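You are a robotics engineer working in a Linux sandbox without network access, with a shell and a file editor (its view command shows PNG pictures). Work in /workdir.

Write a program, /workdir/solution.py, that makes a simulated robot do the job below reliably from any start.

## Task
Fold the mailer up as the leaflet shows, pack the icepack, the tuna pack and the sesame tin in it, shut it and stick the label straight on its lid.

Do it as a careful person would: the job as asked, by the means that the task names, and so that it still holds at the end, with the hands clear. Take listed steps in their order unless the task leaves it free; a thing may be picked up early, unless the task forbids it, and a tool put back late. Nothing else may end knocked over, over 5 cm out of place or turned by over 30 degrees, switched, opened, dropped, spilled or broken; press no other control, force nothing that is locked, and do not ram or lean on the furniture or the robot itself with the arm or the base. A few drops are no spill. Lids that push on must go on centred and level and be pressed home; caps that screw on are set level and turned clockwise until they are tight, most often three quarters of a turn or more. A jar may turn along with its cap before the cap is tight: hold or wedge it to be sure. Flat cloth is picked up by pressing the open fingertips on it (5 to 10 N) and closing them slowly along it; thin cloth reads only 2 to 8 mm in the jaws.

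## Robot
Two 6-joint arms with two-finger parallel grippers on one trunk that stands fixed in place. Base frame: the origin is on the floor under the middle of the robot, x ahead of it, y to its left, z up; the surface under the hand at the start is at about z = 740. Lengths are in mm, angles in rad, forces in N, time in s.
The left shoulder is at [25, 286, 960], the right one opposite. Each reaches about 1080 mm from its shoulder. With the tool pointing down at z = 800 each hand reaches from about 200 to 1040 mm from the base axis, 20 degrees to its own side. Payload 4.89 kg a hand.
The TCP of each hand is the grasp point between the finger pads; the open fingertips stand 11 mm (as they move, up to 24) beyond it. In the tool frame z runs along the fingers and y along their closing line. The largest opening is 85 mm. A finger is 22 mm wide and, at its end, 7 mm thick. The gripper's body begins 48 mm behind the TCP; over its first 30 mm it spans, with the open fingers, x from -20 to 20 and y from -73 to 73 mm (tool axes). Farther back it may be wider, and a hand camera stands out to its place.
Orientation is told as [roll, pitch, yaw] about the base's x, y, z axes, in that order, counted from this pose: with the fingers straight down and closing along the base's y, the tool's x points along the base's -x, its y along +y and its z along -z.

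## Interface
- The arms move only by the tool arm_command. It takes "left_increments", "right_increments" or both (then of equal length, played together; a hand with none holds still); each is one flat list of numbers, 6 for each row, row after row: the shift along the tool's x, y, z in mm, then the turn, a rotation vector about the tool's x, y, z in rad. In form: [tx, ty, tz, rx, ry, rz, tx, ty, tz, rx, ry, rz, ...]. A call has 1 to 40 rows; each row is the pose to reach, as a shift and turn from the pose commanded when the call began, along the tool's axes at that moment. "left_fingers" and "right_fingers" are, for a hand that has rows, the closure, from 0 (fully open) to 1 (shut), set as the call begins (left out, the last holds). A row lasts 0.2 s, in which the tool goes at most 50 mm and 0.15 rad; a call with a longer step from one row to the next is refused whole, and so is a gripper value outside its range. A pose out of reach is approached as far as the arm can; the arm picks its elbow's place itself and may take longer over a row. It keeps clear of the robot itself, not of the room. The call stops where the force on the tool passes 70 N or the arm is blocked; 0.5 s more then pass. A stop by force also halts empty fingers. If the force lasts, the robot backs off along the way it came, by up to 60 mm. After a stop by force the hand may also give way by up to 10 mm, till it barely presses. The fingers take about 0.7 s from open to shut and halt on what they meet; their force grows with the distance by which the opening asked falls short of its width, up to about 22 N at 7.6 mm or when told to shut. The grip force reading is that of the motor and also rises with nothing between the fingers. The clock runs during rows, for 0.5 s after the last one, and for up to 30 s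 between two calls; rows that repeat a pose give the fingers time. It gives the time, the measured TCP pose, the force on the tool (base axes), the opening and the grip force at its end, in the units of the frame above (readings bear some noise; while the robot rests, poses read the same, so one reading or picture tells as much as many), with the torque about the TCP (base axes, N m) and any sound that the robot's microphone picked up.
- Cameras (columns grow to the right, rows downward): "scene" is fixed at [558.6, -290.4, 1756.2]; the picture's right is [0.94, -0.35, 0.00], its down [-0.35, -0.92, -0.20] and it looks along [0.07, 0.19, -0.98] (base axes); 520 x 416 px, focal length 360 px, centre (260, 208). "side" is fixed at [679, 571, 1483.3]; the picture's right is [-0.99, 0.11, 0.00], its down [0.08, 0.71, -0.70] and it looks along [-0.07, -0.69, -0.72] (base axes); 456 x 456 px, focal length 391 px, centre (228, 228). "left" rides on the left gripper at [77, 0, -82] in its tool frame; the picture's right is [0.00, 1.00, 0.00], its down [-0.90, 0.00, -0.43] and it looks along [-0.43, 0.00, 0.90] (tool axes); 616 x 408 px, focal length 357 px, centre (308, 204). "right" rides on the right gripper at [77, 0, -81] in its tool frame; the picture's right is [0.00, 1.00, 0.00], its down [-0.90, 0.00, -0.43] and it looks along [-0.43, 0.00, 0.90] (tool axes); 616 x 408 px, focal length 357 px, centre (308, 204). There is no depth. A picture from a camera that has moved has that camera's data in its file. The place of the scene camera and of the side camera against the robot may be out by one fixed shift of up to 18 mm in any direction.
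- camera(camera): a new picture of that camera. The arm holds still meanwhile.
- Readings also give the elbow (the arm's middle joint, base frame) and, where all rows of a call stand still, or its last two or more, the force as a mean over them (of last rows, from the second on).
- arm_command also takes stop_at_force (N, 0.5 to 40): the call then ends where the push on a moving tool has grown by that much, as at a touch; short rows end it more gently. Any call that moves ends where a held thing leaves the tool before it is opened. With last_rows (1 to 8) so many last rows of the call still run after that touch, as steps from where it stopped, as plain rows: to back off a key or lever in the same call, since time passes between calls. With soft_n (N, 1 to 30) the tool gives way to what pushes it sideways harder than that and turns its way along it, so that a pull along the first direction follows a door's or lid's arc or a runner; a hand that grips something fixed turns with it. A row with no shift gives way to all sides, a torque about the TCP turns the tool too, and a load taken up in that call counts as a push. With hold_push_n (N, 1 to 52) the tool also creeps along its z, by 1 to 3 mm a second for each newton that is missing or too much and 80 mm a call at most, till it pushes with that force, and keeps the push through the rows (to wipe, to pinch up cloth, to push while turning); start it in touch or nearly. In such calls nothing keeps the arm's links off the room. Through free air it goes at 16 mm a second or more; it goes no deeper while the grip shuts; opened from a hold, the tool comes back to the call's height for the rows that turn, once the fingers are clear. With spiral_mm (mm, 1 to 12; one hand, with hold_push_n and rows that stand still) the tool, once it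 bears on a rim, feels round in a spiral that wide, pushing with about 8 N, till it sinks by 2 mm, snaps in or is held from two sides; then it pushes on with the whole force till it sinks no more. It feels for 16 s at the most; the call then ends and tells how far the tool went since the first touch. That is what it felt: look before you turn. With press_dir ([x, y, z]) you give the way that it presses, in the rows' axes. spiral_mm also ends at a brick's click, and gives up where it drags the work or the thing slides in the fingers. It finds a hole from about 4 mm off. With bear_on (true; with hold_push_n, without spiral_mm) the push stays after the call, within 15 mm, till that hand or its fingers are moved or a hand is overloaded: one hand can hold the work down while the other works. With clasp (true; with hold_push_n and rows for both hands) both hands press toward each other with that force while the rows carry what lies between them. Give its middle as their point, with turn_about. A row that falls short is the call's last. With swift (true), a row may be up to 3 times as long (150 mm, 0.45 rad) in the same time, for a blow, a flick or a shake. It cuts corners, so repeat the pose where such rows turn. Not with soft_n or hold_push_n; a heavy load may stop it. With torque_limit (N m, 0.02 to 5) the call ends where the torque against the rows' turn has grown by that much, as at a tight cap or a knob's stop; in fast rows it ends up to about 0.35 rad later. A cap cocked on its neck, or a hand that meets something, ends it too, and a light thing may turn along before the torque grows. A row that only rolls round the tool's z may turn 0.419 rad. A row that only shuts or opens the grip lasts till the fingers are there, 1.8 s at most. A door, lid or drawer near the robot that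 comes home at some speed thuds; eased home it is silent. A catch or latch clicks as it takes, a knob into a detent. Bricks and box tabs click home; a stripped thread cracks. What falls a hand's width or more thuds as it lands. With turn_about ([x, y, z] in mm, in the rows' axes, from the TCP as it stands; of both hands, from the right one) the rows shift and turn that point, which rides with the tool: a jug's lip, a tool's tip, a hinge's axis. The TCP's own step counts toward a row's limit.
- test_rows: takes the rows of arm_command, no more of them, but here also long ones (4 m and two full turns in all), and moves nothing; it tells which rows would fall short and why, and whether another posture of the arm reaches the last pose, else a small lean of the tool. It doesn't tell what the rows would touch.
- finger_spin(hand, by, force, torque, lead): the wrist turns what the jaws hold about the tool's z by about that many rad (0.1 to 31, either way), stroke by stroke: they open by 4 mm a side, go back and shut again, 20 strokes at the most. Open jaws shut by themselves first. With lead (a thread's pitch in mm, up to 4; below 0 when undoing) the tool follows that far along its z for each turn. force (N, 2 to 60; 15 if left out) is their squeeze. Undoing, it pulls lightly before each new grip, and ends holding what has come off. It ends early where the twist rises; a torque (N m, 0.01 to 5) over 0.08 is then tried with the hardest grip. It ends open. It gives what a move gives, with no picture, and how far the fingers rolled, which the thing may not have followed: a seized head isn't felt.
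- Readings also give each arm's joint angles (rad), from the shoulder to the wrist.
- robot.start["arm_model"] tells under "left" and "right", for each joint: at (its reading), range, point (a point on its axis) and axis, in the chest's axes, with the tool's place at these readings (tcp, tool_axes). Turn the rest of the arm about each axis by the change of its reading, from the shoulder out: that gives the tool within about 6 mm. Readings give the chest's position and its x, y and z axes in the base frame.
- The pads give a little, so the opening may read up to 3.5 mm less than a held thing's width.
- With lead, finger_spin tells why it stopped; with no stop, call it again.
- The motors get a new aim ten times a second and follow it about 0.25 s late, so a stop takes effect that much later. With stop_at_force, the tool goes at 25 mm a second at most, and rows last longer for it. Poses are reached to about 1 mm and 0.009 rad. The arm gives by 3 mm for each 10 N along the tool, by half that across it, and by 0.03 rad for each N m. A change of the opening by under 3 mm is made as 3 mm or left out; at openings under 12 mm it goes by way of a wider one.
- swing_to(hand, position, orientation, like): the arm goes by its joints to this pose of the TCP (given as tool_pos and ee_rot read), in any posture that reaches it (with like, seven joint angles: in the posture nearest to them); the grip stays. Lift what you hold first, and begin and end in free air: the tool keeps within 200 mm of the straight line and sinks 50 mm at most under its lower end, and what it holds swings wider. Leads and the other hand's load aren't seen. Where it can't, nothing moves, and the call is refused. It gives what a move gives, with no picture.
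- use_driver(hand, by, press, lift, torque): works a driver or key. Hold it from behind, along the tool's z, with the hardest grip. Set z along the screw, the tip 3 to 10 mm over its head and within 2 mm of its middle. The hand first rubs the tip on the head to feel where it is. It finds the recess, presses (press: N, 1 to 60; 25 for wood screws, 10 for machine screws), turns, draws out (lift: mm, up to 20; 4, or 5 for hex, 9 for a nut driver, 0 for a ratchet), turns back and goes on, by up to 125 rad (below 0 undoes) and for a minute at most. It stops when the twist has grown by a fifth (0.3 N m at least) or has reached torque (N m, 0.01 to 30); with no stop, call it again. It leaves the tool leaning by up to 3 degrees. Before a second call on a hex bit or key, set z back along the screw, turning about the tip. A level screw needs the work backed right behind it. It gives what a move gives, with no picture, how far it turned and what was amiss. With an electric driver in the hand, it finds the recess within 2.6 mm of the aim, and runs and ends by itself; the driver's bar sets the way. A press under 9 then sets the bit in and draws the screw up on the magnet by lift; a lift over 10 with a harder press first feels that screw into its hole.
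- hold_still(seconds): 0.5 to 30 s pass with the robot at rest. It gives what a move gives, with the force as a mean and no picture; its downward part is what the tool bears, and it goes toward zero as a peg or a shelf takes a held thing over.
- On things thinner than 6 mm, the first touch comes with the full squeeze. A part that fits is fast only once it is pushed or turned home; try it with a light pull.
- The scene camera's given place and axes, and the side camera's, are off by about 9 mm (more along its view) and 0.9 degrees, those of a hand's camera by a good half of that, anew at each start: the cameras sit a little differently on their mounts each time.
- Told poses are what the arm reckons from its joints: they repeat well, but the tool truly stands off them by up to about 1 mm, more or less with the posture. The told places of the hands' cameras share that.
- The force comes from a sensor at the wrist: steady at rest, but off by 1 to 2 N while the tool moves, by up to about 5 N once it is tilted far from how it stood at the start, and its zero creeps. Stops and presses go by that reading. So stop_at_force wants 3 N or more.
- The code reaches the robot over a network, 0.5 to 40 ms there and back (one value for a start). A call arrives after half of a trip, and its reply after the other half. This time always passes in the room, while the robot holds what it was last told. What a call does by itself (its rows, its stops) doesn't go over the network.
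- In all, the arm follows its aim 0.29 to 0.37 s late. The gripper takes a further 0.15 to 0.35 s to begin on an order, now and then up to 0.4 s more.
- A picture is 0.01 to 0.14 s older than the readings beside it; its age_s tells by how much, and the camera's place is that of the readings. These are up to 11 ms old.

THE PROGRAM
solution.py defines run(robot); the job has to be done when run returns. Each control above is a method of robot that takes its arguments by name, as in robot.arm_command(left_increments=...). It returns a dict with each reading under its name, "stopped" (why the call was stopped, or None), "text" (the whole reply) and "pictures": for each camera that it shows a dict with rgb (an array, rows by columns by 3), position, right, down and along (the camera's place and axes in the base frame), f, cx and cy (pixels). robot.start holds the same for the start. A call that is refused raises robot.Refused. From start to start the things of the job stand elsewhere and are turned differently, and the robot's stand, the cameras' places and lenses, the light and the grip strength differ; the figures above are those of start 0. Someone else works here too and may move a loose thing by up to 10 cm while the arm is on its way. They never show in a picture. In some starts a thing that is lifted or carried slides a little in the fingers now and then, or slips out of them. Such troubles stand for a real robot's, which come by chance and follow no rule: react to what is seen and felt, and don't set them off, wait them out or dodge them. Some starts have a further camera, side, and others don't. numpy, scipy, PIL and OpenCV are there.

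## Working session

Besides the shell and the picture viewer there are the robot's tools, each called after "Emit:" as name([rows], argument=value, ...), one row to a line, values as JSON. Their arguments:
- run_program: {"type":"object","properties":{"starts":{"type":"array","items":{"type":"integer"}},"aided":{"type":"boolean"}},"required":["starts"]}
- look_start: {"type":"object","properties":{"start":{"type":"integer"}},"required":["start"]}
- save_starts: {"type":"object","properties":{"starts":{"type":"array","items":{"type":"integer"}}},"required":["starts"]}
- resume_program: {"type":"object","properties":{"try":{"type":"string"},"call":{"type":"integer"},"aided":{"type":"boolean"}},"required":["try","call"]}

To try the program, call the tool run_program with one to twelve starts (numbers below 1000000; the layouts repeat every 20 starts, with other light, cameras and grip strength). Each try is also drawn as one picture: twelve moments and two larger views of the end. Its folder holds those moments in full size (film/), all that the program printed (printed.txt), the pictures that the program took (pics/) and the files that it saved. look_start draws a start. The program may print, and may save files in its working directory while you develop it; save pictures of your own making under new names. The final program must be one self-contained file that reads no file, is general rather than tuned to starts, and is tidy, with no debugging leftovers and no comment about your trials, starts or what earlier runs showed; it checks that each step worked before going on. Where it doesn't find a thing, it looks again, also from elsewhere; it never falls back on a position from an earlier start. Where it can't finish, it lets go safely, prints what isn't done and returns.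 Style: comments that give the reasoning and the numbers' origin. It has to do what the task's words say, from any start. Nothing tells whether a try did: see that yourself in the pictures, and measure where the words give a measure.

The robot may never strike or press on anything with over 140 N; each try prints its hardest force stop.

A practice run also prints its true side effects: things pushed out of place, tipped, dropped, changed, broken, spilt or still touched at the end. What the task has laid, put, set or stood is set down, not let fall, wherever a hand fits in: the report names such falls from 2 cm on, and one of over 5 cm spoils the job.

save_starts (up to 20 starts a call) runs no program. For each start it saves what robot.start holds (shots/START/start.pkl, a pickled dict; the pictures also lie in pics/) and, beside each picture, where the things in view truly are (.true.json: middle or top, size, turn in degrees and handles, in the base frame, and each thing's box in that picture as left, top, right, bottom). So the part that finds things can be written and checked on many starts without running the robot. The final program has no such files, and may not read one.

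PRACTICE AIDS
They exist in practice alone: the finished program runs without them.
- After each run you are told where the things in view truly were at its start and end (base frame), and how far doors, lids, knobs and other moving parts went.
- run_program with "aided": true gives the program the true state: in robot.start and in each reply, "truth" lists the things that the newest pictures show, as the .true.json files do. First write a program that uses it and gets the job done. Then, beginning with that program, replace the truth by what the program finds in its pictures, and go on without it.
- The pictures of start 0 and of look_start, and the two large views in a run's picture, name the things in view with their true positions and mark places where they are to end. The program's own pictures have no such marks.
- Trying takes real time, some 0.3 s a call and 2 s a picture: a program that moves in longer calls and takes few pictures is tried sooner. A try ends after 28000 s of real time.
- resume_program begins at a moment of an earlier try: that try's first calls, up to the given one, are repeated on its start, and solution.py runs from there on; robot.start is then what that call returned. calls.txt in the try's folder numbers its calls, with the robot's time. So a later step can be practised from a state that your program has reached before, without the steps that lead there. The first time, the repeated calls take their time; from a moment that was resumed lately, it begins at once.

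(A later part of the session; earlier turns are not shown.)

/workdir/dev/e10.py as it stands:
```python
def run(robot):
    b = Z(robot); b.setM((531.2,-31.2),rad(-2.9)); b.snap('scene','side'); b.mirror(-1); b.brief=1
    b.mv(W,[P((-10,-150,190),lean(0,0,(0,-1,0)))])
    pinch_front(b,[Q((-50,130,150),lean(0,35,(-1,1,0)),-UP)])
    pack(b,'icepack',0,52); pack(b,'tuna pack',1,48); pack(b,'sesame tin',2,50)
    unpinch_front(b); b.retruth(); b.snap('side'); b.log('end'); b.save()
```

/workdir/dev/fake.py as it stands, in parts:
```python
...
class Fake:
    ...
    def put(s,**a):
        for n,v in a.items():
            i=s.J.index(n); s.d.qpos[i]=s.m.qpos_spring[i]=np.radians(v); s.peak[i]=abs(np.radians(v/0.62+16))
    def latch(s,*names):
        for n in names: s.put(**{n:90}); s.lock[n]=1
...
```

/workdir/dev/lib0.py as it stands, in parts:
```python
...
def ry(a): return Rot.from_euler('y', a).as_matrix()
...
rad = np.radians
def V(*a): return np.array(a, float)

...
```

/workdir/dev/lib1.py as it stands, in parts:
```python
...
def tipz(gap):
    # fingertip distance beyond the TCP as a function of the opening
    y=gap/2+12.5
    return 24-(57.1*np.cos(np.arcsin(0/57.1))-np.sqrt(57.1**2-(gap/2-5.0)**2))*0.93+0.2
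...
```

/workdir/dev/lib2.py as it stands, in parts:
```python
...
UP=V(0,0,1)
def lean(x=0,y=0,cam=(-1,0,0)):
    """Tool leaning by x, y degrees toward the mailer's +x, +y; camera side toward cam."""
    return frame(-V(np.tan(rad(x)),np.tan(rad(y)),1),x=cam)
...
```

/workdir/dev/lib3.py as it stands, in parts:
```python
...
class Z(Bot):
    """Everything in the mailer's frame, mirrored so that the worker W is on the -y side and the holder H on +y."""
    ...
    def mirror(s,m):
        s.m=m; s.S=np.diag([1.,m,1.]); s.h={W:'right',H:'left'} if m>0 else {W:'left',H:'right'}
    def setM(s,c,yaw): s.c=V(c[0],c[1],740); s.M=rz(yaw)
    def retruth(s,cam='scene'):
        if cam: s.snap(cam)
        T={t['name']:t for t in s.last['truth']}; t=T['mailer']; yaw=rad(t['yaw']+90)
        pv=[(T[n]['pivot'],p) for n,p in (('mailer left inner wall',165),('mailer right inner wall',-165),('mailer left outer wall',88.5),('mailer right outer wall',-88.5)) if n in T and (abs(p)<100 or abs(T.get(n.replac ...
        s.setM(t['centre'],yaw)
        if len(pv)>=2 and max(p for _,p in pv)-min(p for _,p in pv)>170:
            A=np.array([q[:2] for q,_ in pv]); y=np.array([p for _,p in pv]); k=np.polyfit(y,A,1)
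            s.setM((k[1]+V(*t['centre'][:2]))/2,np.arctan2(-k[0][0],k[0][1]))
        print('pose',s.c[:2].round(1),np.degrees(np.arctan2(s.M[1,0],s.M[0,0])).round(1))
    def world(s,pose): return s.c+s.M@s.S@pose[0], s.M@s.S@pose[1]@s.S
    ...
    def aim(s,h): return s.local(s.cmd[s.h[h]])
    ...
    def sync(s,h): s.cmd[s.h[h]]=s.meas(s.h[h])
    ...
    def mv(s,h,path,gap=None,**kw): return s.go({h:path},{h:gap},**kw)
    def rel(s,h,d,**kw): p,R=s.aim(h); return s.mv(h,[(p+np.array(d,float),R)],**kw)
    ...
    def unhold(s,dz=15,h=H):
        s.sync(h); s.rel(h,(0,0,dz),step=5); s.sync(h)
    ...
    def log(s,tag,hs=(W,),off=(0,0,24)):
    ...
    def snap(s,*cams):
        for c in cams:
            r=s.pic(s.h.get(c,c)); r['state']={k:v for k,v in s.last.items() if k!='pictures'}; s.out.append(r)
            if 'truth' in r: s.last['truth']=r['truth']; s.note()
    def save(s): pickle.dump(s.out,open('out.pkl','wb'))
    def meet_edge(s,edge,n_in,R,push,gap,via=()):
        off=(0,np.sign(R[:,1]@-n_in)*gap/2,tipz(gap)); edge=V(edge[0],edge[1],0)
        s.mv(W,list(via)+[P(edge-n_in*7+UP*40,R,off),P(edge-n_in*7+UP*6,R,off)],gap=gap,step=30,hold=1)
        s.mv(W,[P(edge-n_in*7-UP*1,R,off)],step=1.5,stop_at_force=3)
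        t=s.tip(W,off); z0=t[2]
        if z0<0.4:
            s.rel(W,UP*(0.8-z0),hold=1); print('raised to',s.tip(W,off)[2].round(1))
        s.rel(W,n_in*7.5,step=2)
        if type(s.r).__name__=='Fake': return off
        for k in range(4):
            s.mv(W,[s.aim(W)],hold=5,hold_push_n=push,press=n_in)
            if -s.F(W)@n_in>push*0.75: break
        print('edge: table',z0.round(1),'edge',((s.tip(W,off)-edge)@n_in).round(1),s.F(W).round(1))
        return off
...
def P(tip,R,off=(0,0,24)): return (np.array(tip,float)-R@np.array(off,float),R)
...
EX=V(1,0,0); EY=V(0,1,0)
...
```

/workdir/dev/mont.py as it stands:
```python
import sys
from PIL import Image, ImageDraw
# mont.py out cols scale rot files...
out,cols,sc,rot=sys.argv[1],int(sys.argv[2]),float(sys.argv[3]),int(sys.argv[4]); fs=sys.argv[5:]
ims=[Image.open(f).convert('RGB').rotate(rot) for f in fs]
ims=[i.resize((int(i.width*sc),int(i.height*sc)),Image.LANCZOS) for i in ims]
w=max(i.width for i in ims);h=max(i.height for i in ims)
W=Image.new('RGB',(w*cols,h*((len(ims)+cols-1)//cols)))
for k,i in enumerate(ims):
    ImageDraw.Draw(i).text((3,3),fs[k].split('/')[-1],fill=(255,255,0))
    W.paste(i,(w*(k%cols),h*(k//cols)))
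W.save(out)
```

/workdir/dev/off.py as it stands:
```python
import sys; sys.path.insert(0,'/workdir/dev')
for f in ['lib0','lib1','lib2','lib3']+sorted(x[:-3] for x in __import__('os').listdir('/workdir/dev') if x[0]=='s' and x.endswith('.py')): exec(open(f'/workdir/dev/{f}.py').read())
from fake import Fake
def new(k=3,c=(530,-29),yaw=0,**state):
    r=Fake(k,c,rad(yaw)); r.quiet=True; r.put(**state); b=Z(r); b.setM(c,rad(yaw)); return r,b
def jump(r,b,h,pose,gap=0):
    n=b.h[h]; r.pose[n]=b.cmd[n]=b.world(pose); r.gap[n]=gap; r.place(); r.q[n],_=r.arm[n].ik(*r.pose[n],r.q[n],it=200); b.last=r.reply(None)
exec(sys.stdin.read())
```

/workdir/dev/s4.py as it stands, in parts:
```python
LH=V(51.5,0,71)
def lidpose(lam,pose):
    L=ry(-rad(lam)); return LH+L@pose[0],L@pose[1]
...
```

Emit:
resume_program(try="runs/031_start3", call=150, aided=true)

```text
start 3: the program ran to its end; ended at 409 s after 52 calls; force stops 0; side effects: none; picture: runs/032_start3/film.png
truly, at the start (base frame, mm): mailer middle [530.0, -29.0, 741.0], turned -93.0 degrees; icepack middle [795.0, 201.0, 752.0], turned -140.0 degrees; mailer inside top [534.0, -29.0, 743.0], turned -93.0 degrees; tuna pack middle [689.0, 328.0, 752.0], turned -140.0 degrees; sesame tin middle [742.0, 265.0, 752.0], turned -140.0 degrees; label middle [595.0, -463.0, 815.0], turned -75.0 degrees; mailer right back ear middle [609.0, -141.0, 741.0], turned to 0.0 degrees (shut 90.0, open 0.0); mailer right inner wall middle [520.0, -228.0, 741.0], turned to -0.0 degrees (shut 90.0, open 0.0); mailer right wall top middle [521.0, -191.0, 741.0], turned to -0.0 degrees (shut 90.0, open 0.0); mailer right lid wing middle [695.0, -141.0, 741.0], turned to 0.0 degrees (shut 90.0, open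 0.0); mailer right outer wall middle [523.0, -153.0, 741.0], turned to -0.0 degrees (shut 90.0, open 0.0); goods tray middle [742.0, 265.0, 744.0], turned -140.0 degrees; label feeder middle [653.0, -447.0, 777.0], turned -75.0 degrees; mailer back wall middle [616.0, -34.0, 741.0], turned to -0.0 degrees (shut 90.0, open 0.0); mailer right front ear middle [439.0, -132.0, 741.0], turned to -0.0 degrees (shut 90.0, open 0.0); mailer lid middle [701.0, -38.0, 741.0], turned to -0.0 degrees (shut 90.0, open 0.0)
truly, at the end (base frame, mm): mailer middle [531.0, -31.0, 741.0], turned -93.0 degrees; icepack middle [530.0, -28.0, 751.0], turned -93.0 degrees; mailer inside top [535.0, -31.0, 743.0], turned -93.0 degrees; tuna pack middle [530.0, -31.0, 767.0], turned -93.0 degrees; sesame tin middle [530.0, -31.0, 783.0], turned -93.0 degrees; label middle [595.0, -463.0, 815.0], turned -75.0 degrees; mailer left lid wing middle [616.0, 67.0, 852.0], turned to -0.0 degrees (shut 90.0, open 0.0); mailer left wall top middle [535.0, 54.0, 811.0], turned to 90.8 degrees (shut 90.0, open 0.0); mailer left outer wall middle [535.0, 57.0, 777.0], turned to 89.6 degrees (shut 90.0, open 0.0); mailer right lid wing middle [606.0, -138.0, 852.0], turned to 0.9 degrees (shut 90.0, open 0.0); mailer left inner wall middle [535.0, 50.0, 777.0], turned to 88.7 degrees (shut 90.0, open 0.0); mailer left back ear middle [564.0, 53.0, 775.0], turned to 89.5 degrees (shut 90.0, open 0.0); mailer right wall top middle [526.0, -116.0, 811.0], turned to 92.1 degrees (shut 90.0, open 0.0); mailer lid middle [612.0, -35.0, 852.0], turned to -34.5 degrees (shut 90.0, open 0.0); mailer tuck flap middle [658.0, -38.0, 919.0], turned to 0.7 degrees (shut 90.0, open 0.0); mailer right outer wall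 middle [526.0, -119.0, 777.0], turned to 89.6 degrees (shut 90.0, open 0.0)
truly, parts that move: mailer right back ear turns from 90 (shut) to 0 (open) degrees: 0 at the start, 0 to 89.5 on the way, 89.5 at the end; mailer right inner wall turns from 90 (shut) to 0 (open) degrees: -0 at the start, -0 to 87.3 on the way, 87.3 at the end; mailer right wall top turns from 90 (shut) to 0 (open) degrees: -0 at the start, -0 to 92.2 on the way, 92.1 at the end; mailer right lid wing turns from 90 (shut) to 0 (open) degrees: 0 at the start, 0 to 0.9 on the way, 0.9 at the end; mailer right outer wall turns from 90 (shut) to 0 (open) degrees: -0 at the start, -0 to 89.6 on the way, 89.6 at the end; mailer back wall turns from 90 (shut) to 0 (open) degrees: -0 at the start, -0 to 89.3 on the way, 89.3 at the end; mailer right front ear turns from 90 (shut) to 0 (open) degrees: -0 at the start, -0 to -0 on the way, -0 at the end; mailer lid turns from 90 (shut) to 0 (open) degrees: -0 at the start, -69.5 to 1.4 on the way, -34.5 at the end
[pinched] t=324 |H [-51.1 45.3 48.6] F[-0.6 0.3 0.6] g2.9 |M[-0. -0. 2.] -93 t0 LID=-35
[grip] t=332 |W [280.5 -269.8 13.1] F[0.4 0.3 1.2] g51.9 |M[-0. -0. 2.] -93 t0 LID=-35
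weight [-0.5515625   0.37838975 -1.12      ]
[over] t=338 |W [0.3 -37.4 55.4] F[0.3 0.2 -0.8] g51.9 |M[-0. -0. 2.] -93 t0 
[43] t=340 |W [0.2 -37.4 43.7] F[-0.3 0.2 -0.4] g51.9 |H [-51.3 46.7 51.6] F[-0.5 -0.5 0.6] g2.9 |M[-0. -0. 2.] -93 t0 
[39] t=342 |W [0.1 -37.5 39.3] F[-0.1 0.5 -0.5] g51.9 |H [-51.3 46.7 51.6] F[-0.5 -0.4 0.6] g2.9 |M[-0. -0. 2.] -93 t0 
[36] t=343 |W [0.4 -37.5 37.6] F[-0.4 0.1 1.5] g51.9 |H [-51.4 46.7 51.6] F[-0.6 -0.1 0.7] g2.9 |M[-0. -0. 2.] -93 t0 
[33] t=344 |W [-0.1 -37.1 35.9] F[-0.8 -0.8 5.3] g51.9 |H [-51.4 47.1 51.6] F[0.4 0.3 1. ] g2.9 |M[-0. -0. 2.] -93 t0 
[let] t=347 |W [-0.1 -37.7 37. ] F[-0.3 0.2 -0.2] g56.0 |M[-0. -0. 2.] -93 t0 
[530.0, -28.0, 751.0] -93.0 0
[grip] t=358 |W [140.4 -366. 12.4] F[-0.3 0.1 0. ] g48.1 |M[-0. -0. 2.] -93 t0 LID=-35
weight [ 0.11326924 -0.13590467 -0.55      ]
[over] t=364 |W [-0.1 0.3 55.8] F[0.4 0.5 -1.2] g48.1 |M[-0. -0. 2.] -93 t0 LID=-35
[39] t=367 |W [0.1 0.3 39.4] F[0.3 0.5 -0.9] g48.1 |H [-51.4 46.7 51. ] F[0.2 0. 0.1] g2.9 |M[-0. -0. 2.] -93 t0 
[35] t=368 |W [0.1 0.3 35.7] F[-0.1 0.9 -1. ] g48.1 |H [-51.4 46.7 51. ] F[0.2 0.1 0.2] g2.9 |M[-0. -0. 2.] -93 t0 
[32] t=370 |W [0.3 0.2 32.4] F[0.1 0.2 -1. ] g48.1 |H [-51.4 46.7 51. ] F[0.2 0.1 0.1] g2.9 |M[-0. -0. 2.] -93 t0 
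[29] t=371 |W [0. 0.1 29.9] F[0.1 0.2 -0.9] g48.1 |H [-51.5 46.7 51. ] F[0.2 0. 0.1] g2.9 |M[-0. -0. 2.] -93 t0 
[let] t=374 |W [-0.1 0.2 30.8] F[-0.5 0.2 -0.1] g51.9 |M[-0. -0. 2.] -93 t0 
[530.0, -31.0, 767.0] -93.0 0
[grip] t=385 |W [196.2 -305.6 13. ] F[0.5 0.5 0.4] g49.6 |M[-0. -0. 2.] -93 t0 LID=-35
weight [-0.76155636 -0.01148533 -0.18      ]
[over] t=392 |W [-0.3 0.6 55.9] F[0. 0.4 -0.6] g49.6 |M[-0. -0. 2.] -93 t0 LID=-35
[47] t=393 |W [-0.4 0.5 47.7] F[-0. 0.4 -0.4] g49.6 |H [-51.5 46.7 51.3] F[-1.3 -0.4 0.4] g2.9 |M[-0. -0. 2.] -93 t0 LID=-35
[45] t=395 |W [-0.3 0.5 45.6] F[0.1 0.3 -0.4] g49.6 |H [-51.5 46.7 51.3] F[-1.3 -0.4 0.4] g2.9 |M[-0. -0. 2.] -93 t0 LID=-35
[43] t=396 |W [-0.1 0.5 44.1] F[-0. 0.3 0.9] g49.6 |H [-51.5 46.7 51.3] F[-1.2 -0.3 0.8] g2.9 |M[-0. -0. 1.] -93 t0 LID=-35
[let] t=399 |W [-0.4 0.3 44.8] F[0.1 0.5 -0.1] g53.9 |M[-0. -0. 2.] -93 t0 LID=-34
[530.0, -31.0, 783.0] -93.0 0
pose [530.8 -31. ] -2.9
[end] t=409 |W [-9.3 -149.6 186.9] F[0.6 0.9 -0.2] g53.9 |M[0. -0. 1.] -93 t0 LID=-34
```

```bash
cd /workdir; cat > dev/s5.py <<'E'
def isfake(b): return type(b.r).__name__=='Fake'
def one_finger(R,g,side,d):
    """Point (tool axes) of the finger on the given side that is foremost along d."""
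    sg=np.sign(R[:,1]@side); t=tipz(g)
    pts=np.array([(sx*x,sg*(g/2+y),t-z) for sx in (1,-1) for x,y,z in ((9,0,0),(11,0,2),(9,6.5,0),(11,6.5,2),(7.5,13,6.5))])
    h=pts@(R.T@d); w=np.exp((h-h.max())/0.7); p=w@pts/w.sum()
    return p+(R.T@d)*(h.max()-p@(R.T@d))
def hold_top(b,via=(),n=30):
    R=lean(0,25,(0,1,0)); off=(-4.5,0,tipz(40)); p=V(-10,90,73.5)
    b.mv(H,list(via)+[P(p+V(0,20,50),R,off),P(p+UP*8,R,off)],gap=40,hold=1); b.sync(H)
    b.mv(H,[P(p+UP*(1 if isfake(b) else 0),R,off)],step=4)
    b.mv(H,[b.aim(H)],hold=8,hold_push_n=n,bear_on=True,press=-UP); b.log('held',[H],off)
def tuck(b,lam,via=(),peak=122):
    R=lean(0,-45,(0,-1,0)); off=(0,0,tipz(3)); C=V(0,0,100)
    def ps(t,back=0):
        T=ry(-rad(t)); p,_=P(V(0,-42,135)-R[:,2]*back,R,off); return lidpose(lam,(C+T@(p-C),T@R))
    b.mv(W,list(via)+[ps(0,70)],gap=45); b.mv(W,[ps(0)],step=20,hold=1); b.mv(W,[ps(0)],gap=3*isfake(b),hold=4); b.log('tuck pinched')
    b.mv(W,[ps(t) for t in np.linspace(0,peak,18)[1:]],hold=2); b.log('peak')
    b.mv(W,[ps(t) for t in np.linspace(peak,66,9)[1:]],hold=1); b.mv(W,[ps(66)],gap=30,hold=2); b.mv(W,[ps(66,70)]); b.log('tuck')
def wing(b,lam,via=(),last=12):
    R=lean(0,-72,(0,0,1))
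    def ps(w,g,r=47,out=0):
        d=V(-np.sin(rad(w)),-np.cos(rad(w)),0); n=V(-np.cos(rad(w)),np.sin(rad(w)),0)
        s=one_finger(R,g,-EX,n); c=V(0,-79,58)+d*r-n*1.5-EY*out; c[2]-=(R@V(-s[0],0,0))[2]
        return lidpose(lam,P(c,R,s))
    b.mv(W,list(via)+[ps(-25,55,out=70)],gap=55)
    b.mv(W,[ps(-25,55)]+[ps(w,55) for w in np.arange(-10,91,10)],step=12,hold=1); b.log('90')
    b.mv(W,[ps(w,55) for w in np.arange(100,131,10)],step=12)
    for w,g in ((145,43),(157,31),(164,20)): b.mv(W,[ps(w,g)],gap=g,step=5,hold=1); b.log(w)
    p=lidpose(lam,P((1.5-last/2,-79+48,58),R,(9,0,tipz(last)))); b.mv(W,[p],gap=last,step=3,hold=3); b.log('squeezed')
    b.mv(W,[ps(150,35)],gap=35,step=5,hold=1); b.mv(W,[ps(w,55) for w in (130,115,100,85)]+[ps(85,55,out=70)],gap=55,step=15); b.log('wing')
def shut(b,lam0,via=(),y=-15):
    cam=(0,-1,0)
    def on_lid(lam,r): return LH+ry(-rad(lam))@V(1.5,y,r)
    def a_only(lam,lx,g=85,r=82):
        R=lean(lx,0,cam); off=(0,np.sign(R[:,1]@EX)*g/2,tipz(g)); p=on_lid(lam,r)
        p=p+R@V(0,np.sign(off[1]),0)*max(0,(on_lid(lam,101.5)-p)@R[:,1]*np.sign(off[1]))
        return P(p,R,off)
    def vee(lam,tau,dA,dB):
        A=on_lid(lam,100-dA); B=LH+ry(-rad(lam))@(V(0,y,100)+ry(-rad(tau))@V(1.5,0,dB)); d=A-B; g=np.linalg.norm(d)
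        R=lean(-np.degrees(np.arctan2(d[2],d[0])),0,cam); return P((A+B)/2,R,(0,0,tipz(g))),g
    p,R=a_only(lam0-9,5)
    b.mv(W,list(via)+[(p+V(-10,-60,90),R),(p+UP*70,R)],gap=85); b.mv(W,[(p,R)],step=20)
    b.mv(W,[a_only(l,np.interp(l,(0,43),(5,12))) for l in np.linspace(lam0,43,14)],step=15,hold=1); b.log('43')
    b.mv(W,[a_only(43,12,72,78)],gap=72,step=4,hold=1); b.mv(W,[a_only(43,10,62,74)],gap=62,step=4,hold=1)
    for tau,dA,dB in ((85,28,44),(103,32,42),(118,35,40)):
        p,g=vee(43,tau,dA,dB); b.mv(W,[p],gap=g,step=5,hold=1); b.log(tau)
    b.snap('side')
    b.mv(W,[vee(l,118,35,40)[0] for l in (47,51,55)],step=5); b.log('55')
    p,g=vee(61,112,35,38); b.mv(W,[p],step=5,hold=1); b.log('61')
    b.mv(W,[a_only(62,-5,60,66)],gap=60,step=5,hold=1); b.mv(W,[a_only(63,3,85,68)],gap=85,step=6,hold=1); b.log('in')
    b.mv(W,[a_only(l,3,85,70) for l in np.arange(66,91,4)],step=6,hold=1); b.log('90')
    for k in range(3): b.rel(W,(0,0,-2),hold=2); b.log('press')
    b.rel(W,(0,0,60),step=8,hold=3); b.log('free')
E
cat > dev/e11.py <<'E'
def run(robot):
    b = robot if isinstance(robot,Z) else Z(robot); b.setM((530.8,-31),rad(-2.9)); b.brief=1; lam=-34.5
    hold_top(b); tuck(b,lam,[P((40,-200,230),lean(20,-35,(-1,-1,0)))]); wing(b,lam,[P((40,-230,190),lean(10,-50))])
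    b.mv(W,[P((20,-230,170),lean(0,-45))]); b.unhold(40); b.mv(H,[P((0,200,200),lean(0,30,(-1,1,0))),P((20,230,190),lean(10,50))]); b.retruth()
    b.mirror(-1); hold_top(b,[P((-10,160,170),lean(0,30,(-1,1,0)))]); wing(b,lam); b.snap('side')
    shut(b,lam,[P((30,-230,220),lean(5,-35))]); b.snap('side',W); b.unhold(60); b.retruth(); b.log('end'); b.save()
E
dev/mk e11
python3 dev/off.py <<'E' 2>&1 | sed 's/F\[0. 0. 0.\] //; s/|M\[[^]]*\] -9. t0//'
r,b=new(c=(530.8,-31),yaw=-2.9,BW=90,FW=90); r.latch('BW','FW','Lfe','Lbe','Rfe','Rbe','Lout','Rout','Ltop','Rtop','Lin','Rin'); r.put(LID=-34.5)
jump(r,b,H,P((-10,150,190),lean(0,0,(0,1,0)))); jump(r,b,W,P((-10,-230,170),lean(0,-40)))
exec(open('dev/e11.py').read().replace('b.save()','')); run(b)
E
```

```text
[held] t=5 |H [-10. 90. 74.5] g40.0  LID=-35
[tuck pinched] t=10 |W [128. -42.1 182.3] g3.0  LID=-35
   call 7 r.pad>TUCK:2.0 r.link>TUCK:1.1
[peak] t=14 |W [73.1 -42.1 154.9] g3.0  LID=-35 TUCK=123
   call 8 r.pad>TUCK:1.4
[tuck] t=18 |W [64. -91.6 225.5] g30.0  LID=-35 TUCK=66
[90] t=30 |W [70.2 -79.4 126.9] g55.0  LID=-24 TUCK=66 Rwing=92
[145] t=32 |W [78.3 -41.9 122.1] g43.0  LID=-44 TUCK=66 Rwing=136
   call 15 r.link>LID:0.2
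[157] t=33 |W [80.4 -37.9 121. ] g31.0  LID=-41 TUCK=66 Rwing=150
   call 16 r.link>LID:0.4
[164] t=33 |W [80.4 -36.1 121.3] g20.0  LID=-37 TUCK=66 Rwing=161
[squeezed] t=35 |W [75.8 -34. 114.3] g12.0  LID=-35 TUCK=66 Rwing=170
   call 18 r.pad>Rwing:0.9 r.link>LID:0.3
   call 19 r.pad>Rwing:1.4
[wing] t=38 |W [71.6 -153.6 126.1] g55.0  LID=-35 TUCK=66 Rwing=95
Traceback (most recent call last):
  File "/workdir/dev/off.py", line 8, in <module>
    exec(sys.stdin.read())
    ~~~~^^^^^^^^^^^^^^^^^^
  File "<string>", line 3, in <module>
  File "<string>", line 4, in run
  File "<string>", line 14, in retruth
KeyError: 'pivot'
```

```bash
cd /workdir; python3 - <<'E'
s=open('dev/lib3.py').read()
s=s.replace("        if cam: s.snap(cam)\n","        if type(s.r).__name__=='Fake': return\n        if cam: s.snap(cam)\n")
s=s.replace("if n in T and (abs(p)<100","if n in T and 'pivot' in T[n] and (abs(p)<100")
open('dev/lib3.py','w').write(s)
E
dev/mk e11
python3 dev/off.py <<'E' 2>&1 | sed 's/F\[0. 0. 0.\] //; s/|M\[[^]]*\] -9. t0//' | tail -n +18
r,b=new(c=(530.8,-31),yaw=-2.9,BW=90,FW=90); r.latch('BW','FW','Lfe','Lbe','Rfe','Rbe','Lout','Rout','Ltop','Rtop','Lin','Rin'); r.put(LID=-34.5)
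jump(r,b,H,P((-10,150,190),lean(0,0,(0,1,0)))); jump(r,b,W,P((-10,-230,170),lean(0,-40)))
exec(open('dev/e11.py').read().replace('b.save()','')); run(b)
E
```

```text
[90] t=62 |W [70.2 -79.4 126.9] g55.0  LID=-23 TUCK=66 Lwing=92 Rwing=95
[145] t=64 |W [78.3 -41.9 122.1] g43.0  LID=-44 TUCK=66 Lwing=136 Rwing=95
   call 30 l.link>LID:0.2
[157] t=65 |W [80.4 -37.9 121. ] g31.0  LID=-41 TUCK=66 Lwing=150 Rwing=95
   call 31 l.link>LID:0.4
[164] t=66 |W [80.4 -36.1 121.3] g20.0  LID=-37 TUCK=66 Lwing=161 Rwing=95
[squeezed] t=67 |W [75.8 -34. 114.3] g12.0  LID=-35 TUCK=66 Lwing=170 Rwing=95
   call 33 l.pad>Lwing:0.9 l.link>LID:0.3
   call 34 l.pad>Lwing:1.4
[wing] t=71 |W [71.6 -153.6 126.1] g55.0  LID=-35 TUCK=66 Lwing=95 Rwing=95
[43] t=82 |W [-47.6 -15. 128.3] g85.0  LID=43 TUCK=66 Lwing=95 Rwing=95
[85] t=86 |W [-23.9 -15. 117.2] g56.2  LID=43 TUCK=86 Lwing=95 Rwing=95
[103] t=87 |W [-16.9 -15. 113. ] g49.0  LID=43 TUCK=104 Lwing=95 Rwing=95
[118] t=88 |W [-10.9 -15. 111.4] g41.4  LID=43 TUCK=119 Lwing=95 Rwing=95
   call 43 l.pad>TUCK:1.3
[55] t=89 |W [-17.9 -15. 97.6] g41.4  LID=55 TUCK=118 Lwing=95 Rwing=95
   call 44 l.pad>TUCK:1.4
[61] t=90 |W [-22.3 -15. 91.1] g41.4  LID=62 TUCK=114 Lwing=96 Rwing=96
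   call 45 l.pad>TUCK:0.6
[in] t=93 |W [-51.5 -15. 92.6] g85.0  LID=63 TUCK=107 Lwing=96 Rwing=96
[90] t=95 |W [-61.6 -15. 61.9] g85.0  LID=91 TUCK=89 Lwing=96 Rwing=96
[press] t=96 |W [-61.6 -15. 59.9] g85.0  LID=92 TUCK=87 Lwing=96 Rwing=96
   call 49 l.pad>LID:0.9
[press] t=97 |W [-61.6 -15. 57.9] g85.0  LID=95 TUCK=87 Lwing=95 Rwing=95
   call 50 l.pad>LID:1.8
[press] t=98 |W [-61.6 -15. 55.9] g85.0  LID=114 TUCK=63 Lwing=86 Rwing=147
   call 51 l.pad>LID:0.8
[free] t=100 |W [-61.6 -15. 115.9] g85.0  LID=112 TUCK=65 Lwing=90 Rwing=133
[end] t=103 |W [-61.6 -15. 115.9] g85.0  LID=112 TUCK=65 Lwing=90 Rwing=133
```

Emit:
resume_program(try="runs/032_start3", call=202, aided=true)

```text
start 3: the program ran to its end; ended at 531 s after 58 calls; force stops 1, the hardest at 72 N; side effects: kit box flap is still touched; kit box right dust is still touched; picture: runs/033_start3/film.png
truly, at the start (base frame, mm): mailer middle [530.0, -29.0, 741.0], turned -93.0 degrees; icepack middle [795.0, 201.0, 752.0], turned -140.0 degrees; mailer inside top [534.0, -29.0, 743.0], turned -93.0 degrees; tuna pack middle [689.0, 328.0, 752.0], turned -140.0 degrees; sesame tin middle [742.0, 265.0, 752.0], turned -140.0 degrees; label middle [595.0, -463.0, 815.0], turned -75.0 degrees; mailer right back ear middle [609.0, -141.0, 741.0], turned to 0.0 degrees (shut 90.0, open 0.0); mailer right inner wall middle [520.0, -228.0, 741.0], turned to -0.0 degrees (shut 90.0, open 0.0); mailer right wall top middle [521.0, -191.0, 741.0], turned to -0.0 degrees (shut 90.0, open 0.0); mailer right lid wing middle [695.0, -141.0, 741.0], turned to 0.0 degrees (shut 90.0, open 0.0); mailer right outer wall middle [523.0, -153.0, 741.0], turned to -0.0 degrees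 (shut 90.0, open 0.0); goods tray middle [742.0, 265.0, 744.0], turned -140.0 degrees; label feeder middle [653.0, -447.0, 777.0], turned -75.0 degrees; mailer back wall middle [616.0, -34.0, 741.0], turned to -0.0 degrees (shut 90.0, open 0.0); mailer right front ear middle [439.0, -132.0, 741.0], turned to -0.0 degrees (shut 90.0, open 0.0); mailer lid middle [701.0, -38.0, 741.0], turned to -0.0 degrees (shut 90.0, open 0.0)
truly, at the end (base frame, mm): mailer middle [483.0, 5.0, 741.0], turned -90.0 degrees; icepack middle [482.0, 8.0, 751.0], turned -91.0 degrees; tuna pack middle [484.0, 4.0, 767.0], turned -91.0 degrees; sesame tin middle [483.0, 3.0, 783.0], turned -91.0 degrees; label middle [595.0, -463.0, 815.0], turned -75.0 degrees; mailer tuck flap middle [436.0, 5.0, 876.0], turned to 64.5 degrees (shut 90.0, open 0.0); mailer lid middle [499.0, 5.0, 848.0], turned to 41.7 degrees (shut 90.0, open 0.0); mailer right lid wing middle [509.0, -94.0, 856.0], turned to -28.1 degrees (shut 90.0, open 0.0); mailer right wall top middle [483.0, -80.0, 811.0], turned to 92.0 degrees (shut 90.0, open 0.0); mailer front wall middle [431.0, 5.0, 776.0], turned to 90.6 degrees (shut 90.0, open 0.0); mailer left wall top middle [482.0, 90.0, 811.0], turned to 94.8 degrees (shut 90.0, open 0.0); mailer left lid wing middle [502.0, 108.0, 850.0], turned to -8.3 degrees (shut 90.0, open 0.0); mailer right outer wall middle [483.0, -83.0, 777.0], turned to 89.6 degrees (shut 90.0, open 0.0); mailer back wall middle [534.0, 5.0, 777.0], turned to 90.8 degrees (shut 90.0, open 0.0); mailer left front ear middle [454.0, 90.0, 775.0], turned to 89.5 degrees (shut 90.0, open 0.0); mailer left inner wall middle [482.0, 86.0, 777.0], turned to 84.6 degrees (shut 90.0, open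 0.0)
truly, parts that move: mailer right back ear turns from 90 (shut) to 0 (open) degrees: 0 at the start, 0 to 90 on the way, 89.5 at the end; mailer right inner wall turns from 90 (shut) to 0 (open) degrees: -0 at the start, -0 to 87.4 on the way, 87.4 at the end; mailer right wall top turns from 90 (shut) to 0 (open) degrees: -0 at the start, -0 to 92.1 on the way, 92 at the end; mailer right lid wing turns from 90 (shut) to 0 (open) degrees: 0 at the start, -42.5 to 4.3 on the way, -28.1 at the end; mailer right outer wall turns from 90 (shut) to 0 (open) degrees: -0 at the start, -0 to 90.4 on the way, 89.6 at the end; mailer back wall turns from 90 (shut) to 0 (open) degrees: -0 at the start, -0 to 91.1 on the way, 90.8 at the end; mailer right front ear turns from 90 (shut) to 0 (open) degrees: -0 at the start, -0 to 90 on the way, 89.5 at the end; mailer lid turns from 90 (shut) to 0 (open) degrees: -0 at the start, -35.6 to 85.1 on the way, 41.7 at the end
CK=61
[wing] t=455 |W [71. -153.5 126. ] F[0.3 -0.1 -1.8] g54.8 |M[-28. 6. 1.] -105 t0 LID=-26 TUCK=61
!! short by 4.0 []
pose [503.  -24.2] -15.1
[held] t=472 |H [-9.1 88.6 71.3] F[-2.6 1.1 24.9] g41.5 |M[-0. -0. 1.] -105 t0 LID=-26 TUCK=61
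[90] t=481 |W [70.4 -80.9 127.7] F[3.7 -3.3 2.6] g56.0 |M[-0. -0. 3.] -105 t1 Lwing=23 Rwing=-10
[145] t=484 |W [78.5 -49.3 128.5] F[3. -17.3 17.2] g44.7 |M[-0. -0. 1.] -105 t0 TUCK=61 Lwing=10 Rwing=-8
[157] t=485 |W [82. -47. 131.4] F[2.1 -21.8 29.8] g33.9 |M[4. 2. 1.] -107 t0 TUCK=61 Lwing=12 Rwing=-8
[164] t=487 |W [83.1 -47.3 134.9] F[4. -25.3 42. ] g22.9 |M[3. 2. 1.] -107 t0 LID=-5 TUCK=61 Lwing=12 Rwing=-4
!! stopped stopped in row 5 (left hand): the force on the tool passed its limit at 72 N (the readings are from after the stop); the commanded pose is now the measured one
[squeezed] t=488 STOP(stopped in row 5 (left hand): ) |W [82.8 -47.3 135.3] F[8.3 -28.2 64.3] g20.9 |M[3. 2. 1.] -107 t0 LID=-5 TUCK=61 Lwing=9 Rwing=-4
[wing] t=492 |W [71.1 -153.5 124.7] F[1.3 0.1 1.7] g54.8 |M[-9. -5. 1.] -99 t0 LID=-8 Lwing=6 Rwing=-4
[43] t=505 |W [-48. -14.1 127.9] F[2.3 0.4 3.3] g85.3 |M[-13. -6. 1.] -95 t0 LID=33 TUCK=78 Lwing=6 Rwing=-30
[85] t=509 |W [-23.4 -14.1 117.5] F[0.6 0.3 1.4] g55.1 |M[-17. -8. 1.] -93 t0 LID=31 TUCK=112 Lwing=6 Rwing=-24
[103] t=511 |W [-16.3 -14.5 112.9] F[1. 0.2 2.7] g48.7 |M[-17. -8. 1.] -93 t0 LID=30 TUCK=127 Lwing=6 Rwing=-23
[118] t=512 |W [-11. -13.7 112. ] F[-1.5 1. 2.9] g40.0 |M[-17. -8. 1.] -93 t0 LID=31 TUCK=139 Lwing=6 Rwing=-23
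[55] t=514 |W [-17.2 -13.1 99.6] F[0.1 2. 5.1] g40.3 |M[-16. -9. 1.] -93 t0 LID=43 TUCK=140 Rwing=-29
[61] t=516 |W [-21.3 -12.5 93.5] F[-1.6 0.4 7.3] g40.9 |M[-16. -9. 1.] -93 t0 LID=50 TUCK=138 Rwing=-33
[in] t=519 |W [-50.5 -13.5 93.5] F[2.4 0.9 3.7] g85.3 |M[-23. -12. 1.] -90 t0 LID=48 TUCK=79 Rwing=-27
[90] t=521 |W [-59. -12.9 64.3] F[2.7 2.4 7.5] g86.7 |M[-23. -14. 1.] -89 t0 LID=82 TUCK=69 Rwing=-42
[press] t=522 |W [-58.6 -12.9 62.7] F[3.2 0.5 9.9] g86.4 |M[-23. -14. 1.] -89 t0 LID=84 TUCK=63 Rwing=-42
[press] t=524 |W [-58.3 -13. 61.9] F[3.6 2.5 11.8] g86.4 |M[-23. -14. 1.] -89 t0 LID=84 TUCK=60 Rwing=-42
[press] t=525 |W [-57.3 -12.9 60.8] F[3.9 1.6 14.1] g86.4 |M[-23. -14. 1.] -89 t0 LID=85 TUCK=57 Rwing=-42
[free] t=528 |W [-61. -14.4 114.1] F[0.5 0.6 -0.8] g85.3 |M[-31. -21. 2.] -92 t0 LID=50 TUCK=63 Rwing=-22
pose [482.8   5. ] 0.3
[end] t=531 |W [-34.9 -0.7 114. ] F[0.1 1. -1. ] g85.3 |M[0. 0. 1.] -90 t0 LID=42 TUCK=64 Lwing=-8 Rwing=-28
```

```bash
cd /workdir; cut -c1-200 runs/033_start3/printed.txt | head -12
```

```text
[held] t=415 |H [-8.7 89.3 71.7] F[-3.5 -1.3 24.7] g41.5 |M[0. 0. 2.] -93 t0 LID=-34
[tuck pinched] t=423 |W [127.7 -41.5 182.2] F[0.1 -0.2 -1.3] g2.9 |M[0. 0. 2.] -93 t0 LID=-34
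!! stopped stopped in row 19 (right hand): the arm was blocked (forearm on something outside); the commanded pose is now the measured one
[peak] t=427 STOP(stopped in row 19 (right hand)) |W [72.8 -41.5 158.4] F[0.4 1.2 1. ] g2.9 |M[1. 0. 1.] -93 t0 LID=-31 TUCK=118
[tuck] t=432 |W [63.9 -91.1 224.6] F[-0.4 -0. 0.2] g29.9 |M[1. 0. 1.] -93 t0 LID=-35 TUCK=61
[90] t=444 |W [70.2 -79.1 126.8] F[1.1 -0.7 -1.9] g54.8 |M[-21. -7. 1.] -106 t0 LID=-18 TUCK=61
[145] t=447 |W [79.9 -45.5 126.7] F[3.7 -15.3 11.5] g44.4 |M[-24. 3. 1.] -104 t0 LID=-23 TUCK=61 Rwing=4
[157] t=448 |W [83. -43. 127.5] F[6.6 -16.9 17.3] g32.8 |M[-24. 7. 1.] -103 t0 LID=-27 TUCK=61 Rwing=3
[164] t=450 |W [83.4 -42.8 128.8] F[7.3 -21.7 17.6] g20.9 |M[-24. 8. 1.] -102 t0 LID=-30 TUCK=61 Rwing=2
[squeezed] t=452 |W [85.2 -43.2 128.3] F[16.9 -26.4 34.4] g13.3 |M[-24. 8. 1.] -102 t0 LID=-34 TUCK=61
[wing] t=455 |W [71. -153.5 126. ] F[0.3 -0.1 -1.8] g54.8 |M[-28. 6. 1.] -105 t0 LID=-26 TUCK=61
!! short by 4.0 []
```

View /workdir/runs/033_start3/film.png

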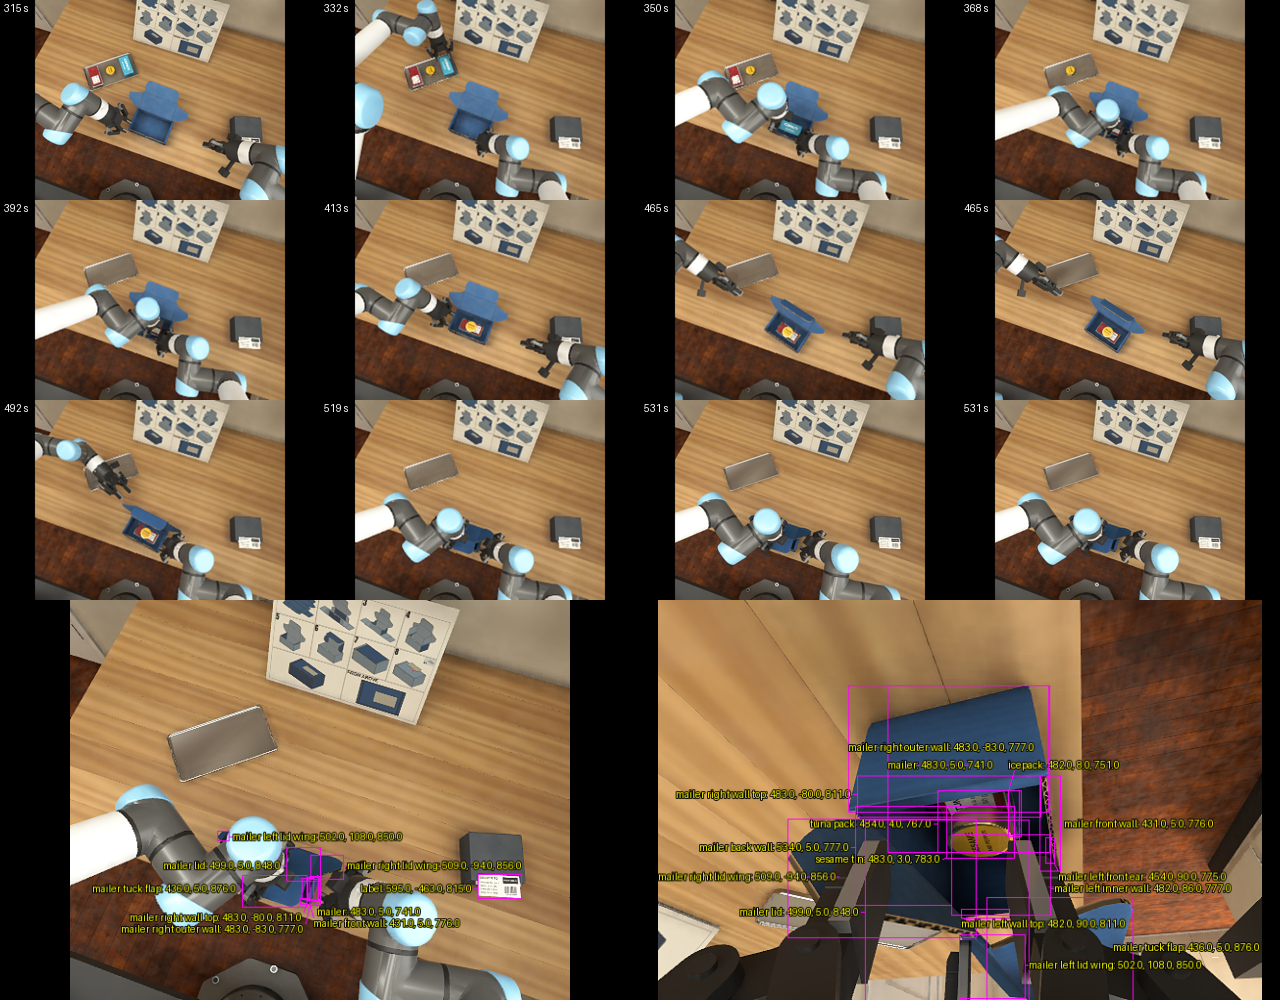

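```bash
cd /workdir; python3 dev/off.py <<'E'
r,b=new(c=(530.8,-31),yaw=-2.9)
A=r.arm['right']; print(np.round(A.pt,0)); print(np.round(A.ax,2)); print(A.rng.round(2).T, A.p)
R=lean(0,-45,(0,-1,0)); off=(0,0,tipz(3)); C=V(0,0,100)
def ps(t,back=0):
    T=ry(-rad(t)); p,_=P(V(0,-42,135)-R[:,2]*back,R,off); return lidpose(-34.5,(C+T@(p-C),T@R))
q=A.q0
for t in (0,30,60,90,110,120):
    q,e=A.ik(*b.world(ps(t)),q,it=200); p,_,Pp,ax=A.fk(q); print(t,q.round(2),Pp[2:].round(0).tolist())
print(r.st['arm_model'].keys() if hasattr(r.st['arm_model'],'keys') else '', {k:v for k,v in r.st['arm_model']['right'].items() if k not in('at','range','point','axis')})
E
python3 dev/mont.py tmp/m.png 2 1.2 0 $(ls runs/033_start3/film/* | head -7 | tail -2) shots/3/pics/*side.png shots/9/pics/*side.png
```

```text
[[  60. -420.  960.]
 [  49. -282.  960.]
 [ 163. -405. 1372.]
 [ 532. -375. 1242.]
 [ 521. -248. 1242.]
 [ 621. -240. 1142.]]
[[ 0.    0.    1.  ]
 [-0.08  1.    0.  ]
 [-0.08  1.    0.  ]
 [ 0.08 -1.    0.  ]
 [-1.   -0.08 -0.  ]
 [ 0.   -0.   -1.  ]]
[[-2.97 -1.66  0.03 -1.15 -2.97 -3.05]
 [ 2.97  1.95  2.86  4.76  2.97  3.05]] [ 621.5 -240.5  999.8]
0 [ 0.02  0.65  1.37  1.48  0.75 -1.49] [[317.0, -408.0, 1299.0], [670.0, -401.0, 1129.0], [668.0, -274.0, 1129.0], [717.0, -200.0, 1019.0]]
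30 [ 0.03  0.42  1.79  2.21  0.78 -1.45] [[233.0, -407.0, 1348.0], [549.0, -397.0, 1116.0], [545.0, -270.0, 1116.0], [643.0, -196.0, 1045.0]]
60 [ 0.05  0.37  2.12  3.02  0.83 -1.45] [[214.0, -405.0, 1356.0], [452.0, -393.0, 1044.0], [445.0, -266.0, 1044.0], [565.0, -192.0, 1031.0]]
90 [ 0.07  0.6   2.28  3.9   0.89 -1.48] [[297.0, -395.0, 1312.0], [401.0, -388.0, 934.0], [392.0, -261.0, 934.0], [505.0, -189.0, 980.0]]
110 [ 0.08  0.84  2.24  4.42  0.92 -1.53] [[375.0, -386.0, 1243.0], [400.0, -384.0, 852.0], [389.0, -257.0, 852.0], [483.0, -188.0, 932.0]]
120 [ 0.09  0.96  2.17  4.64  0.92 -1.56] [[407.0, -382.0, 1203.0], [409.0, -382.0, 811.0], [398.0, -256.0, 811.0], [479.0, -188.0, 905.0]]
dict_keys(['left', 'right']) {'slides': [False, False, False, False, False, False, False], 'tcp': [621.5, -240.6, 39.7], 'tool_axes': [[-1.0, 0.001, -0.0016], [0.001, 1.0, -0.0007], [0.0016, -0.0007, -1.0]]}
```

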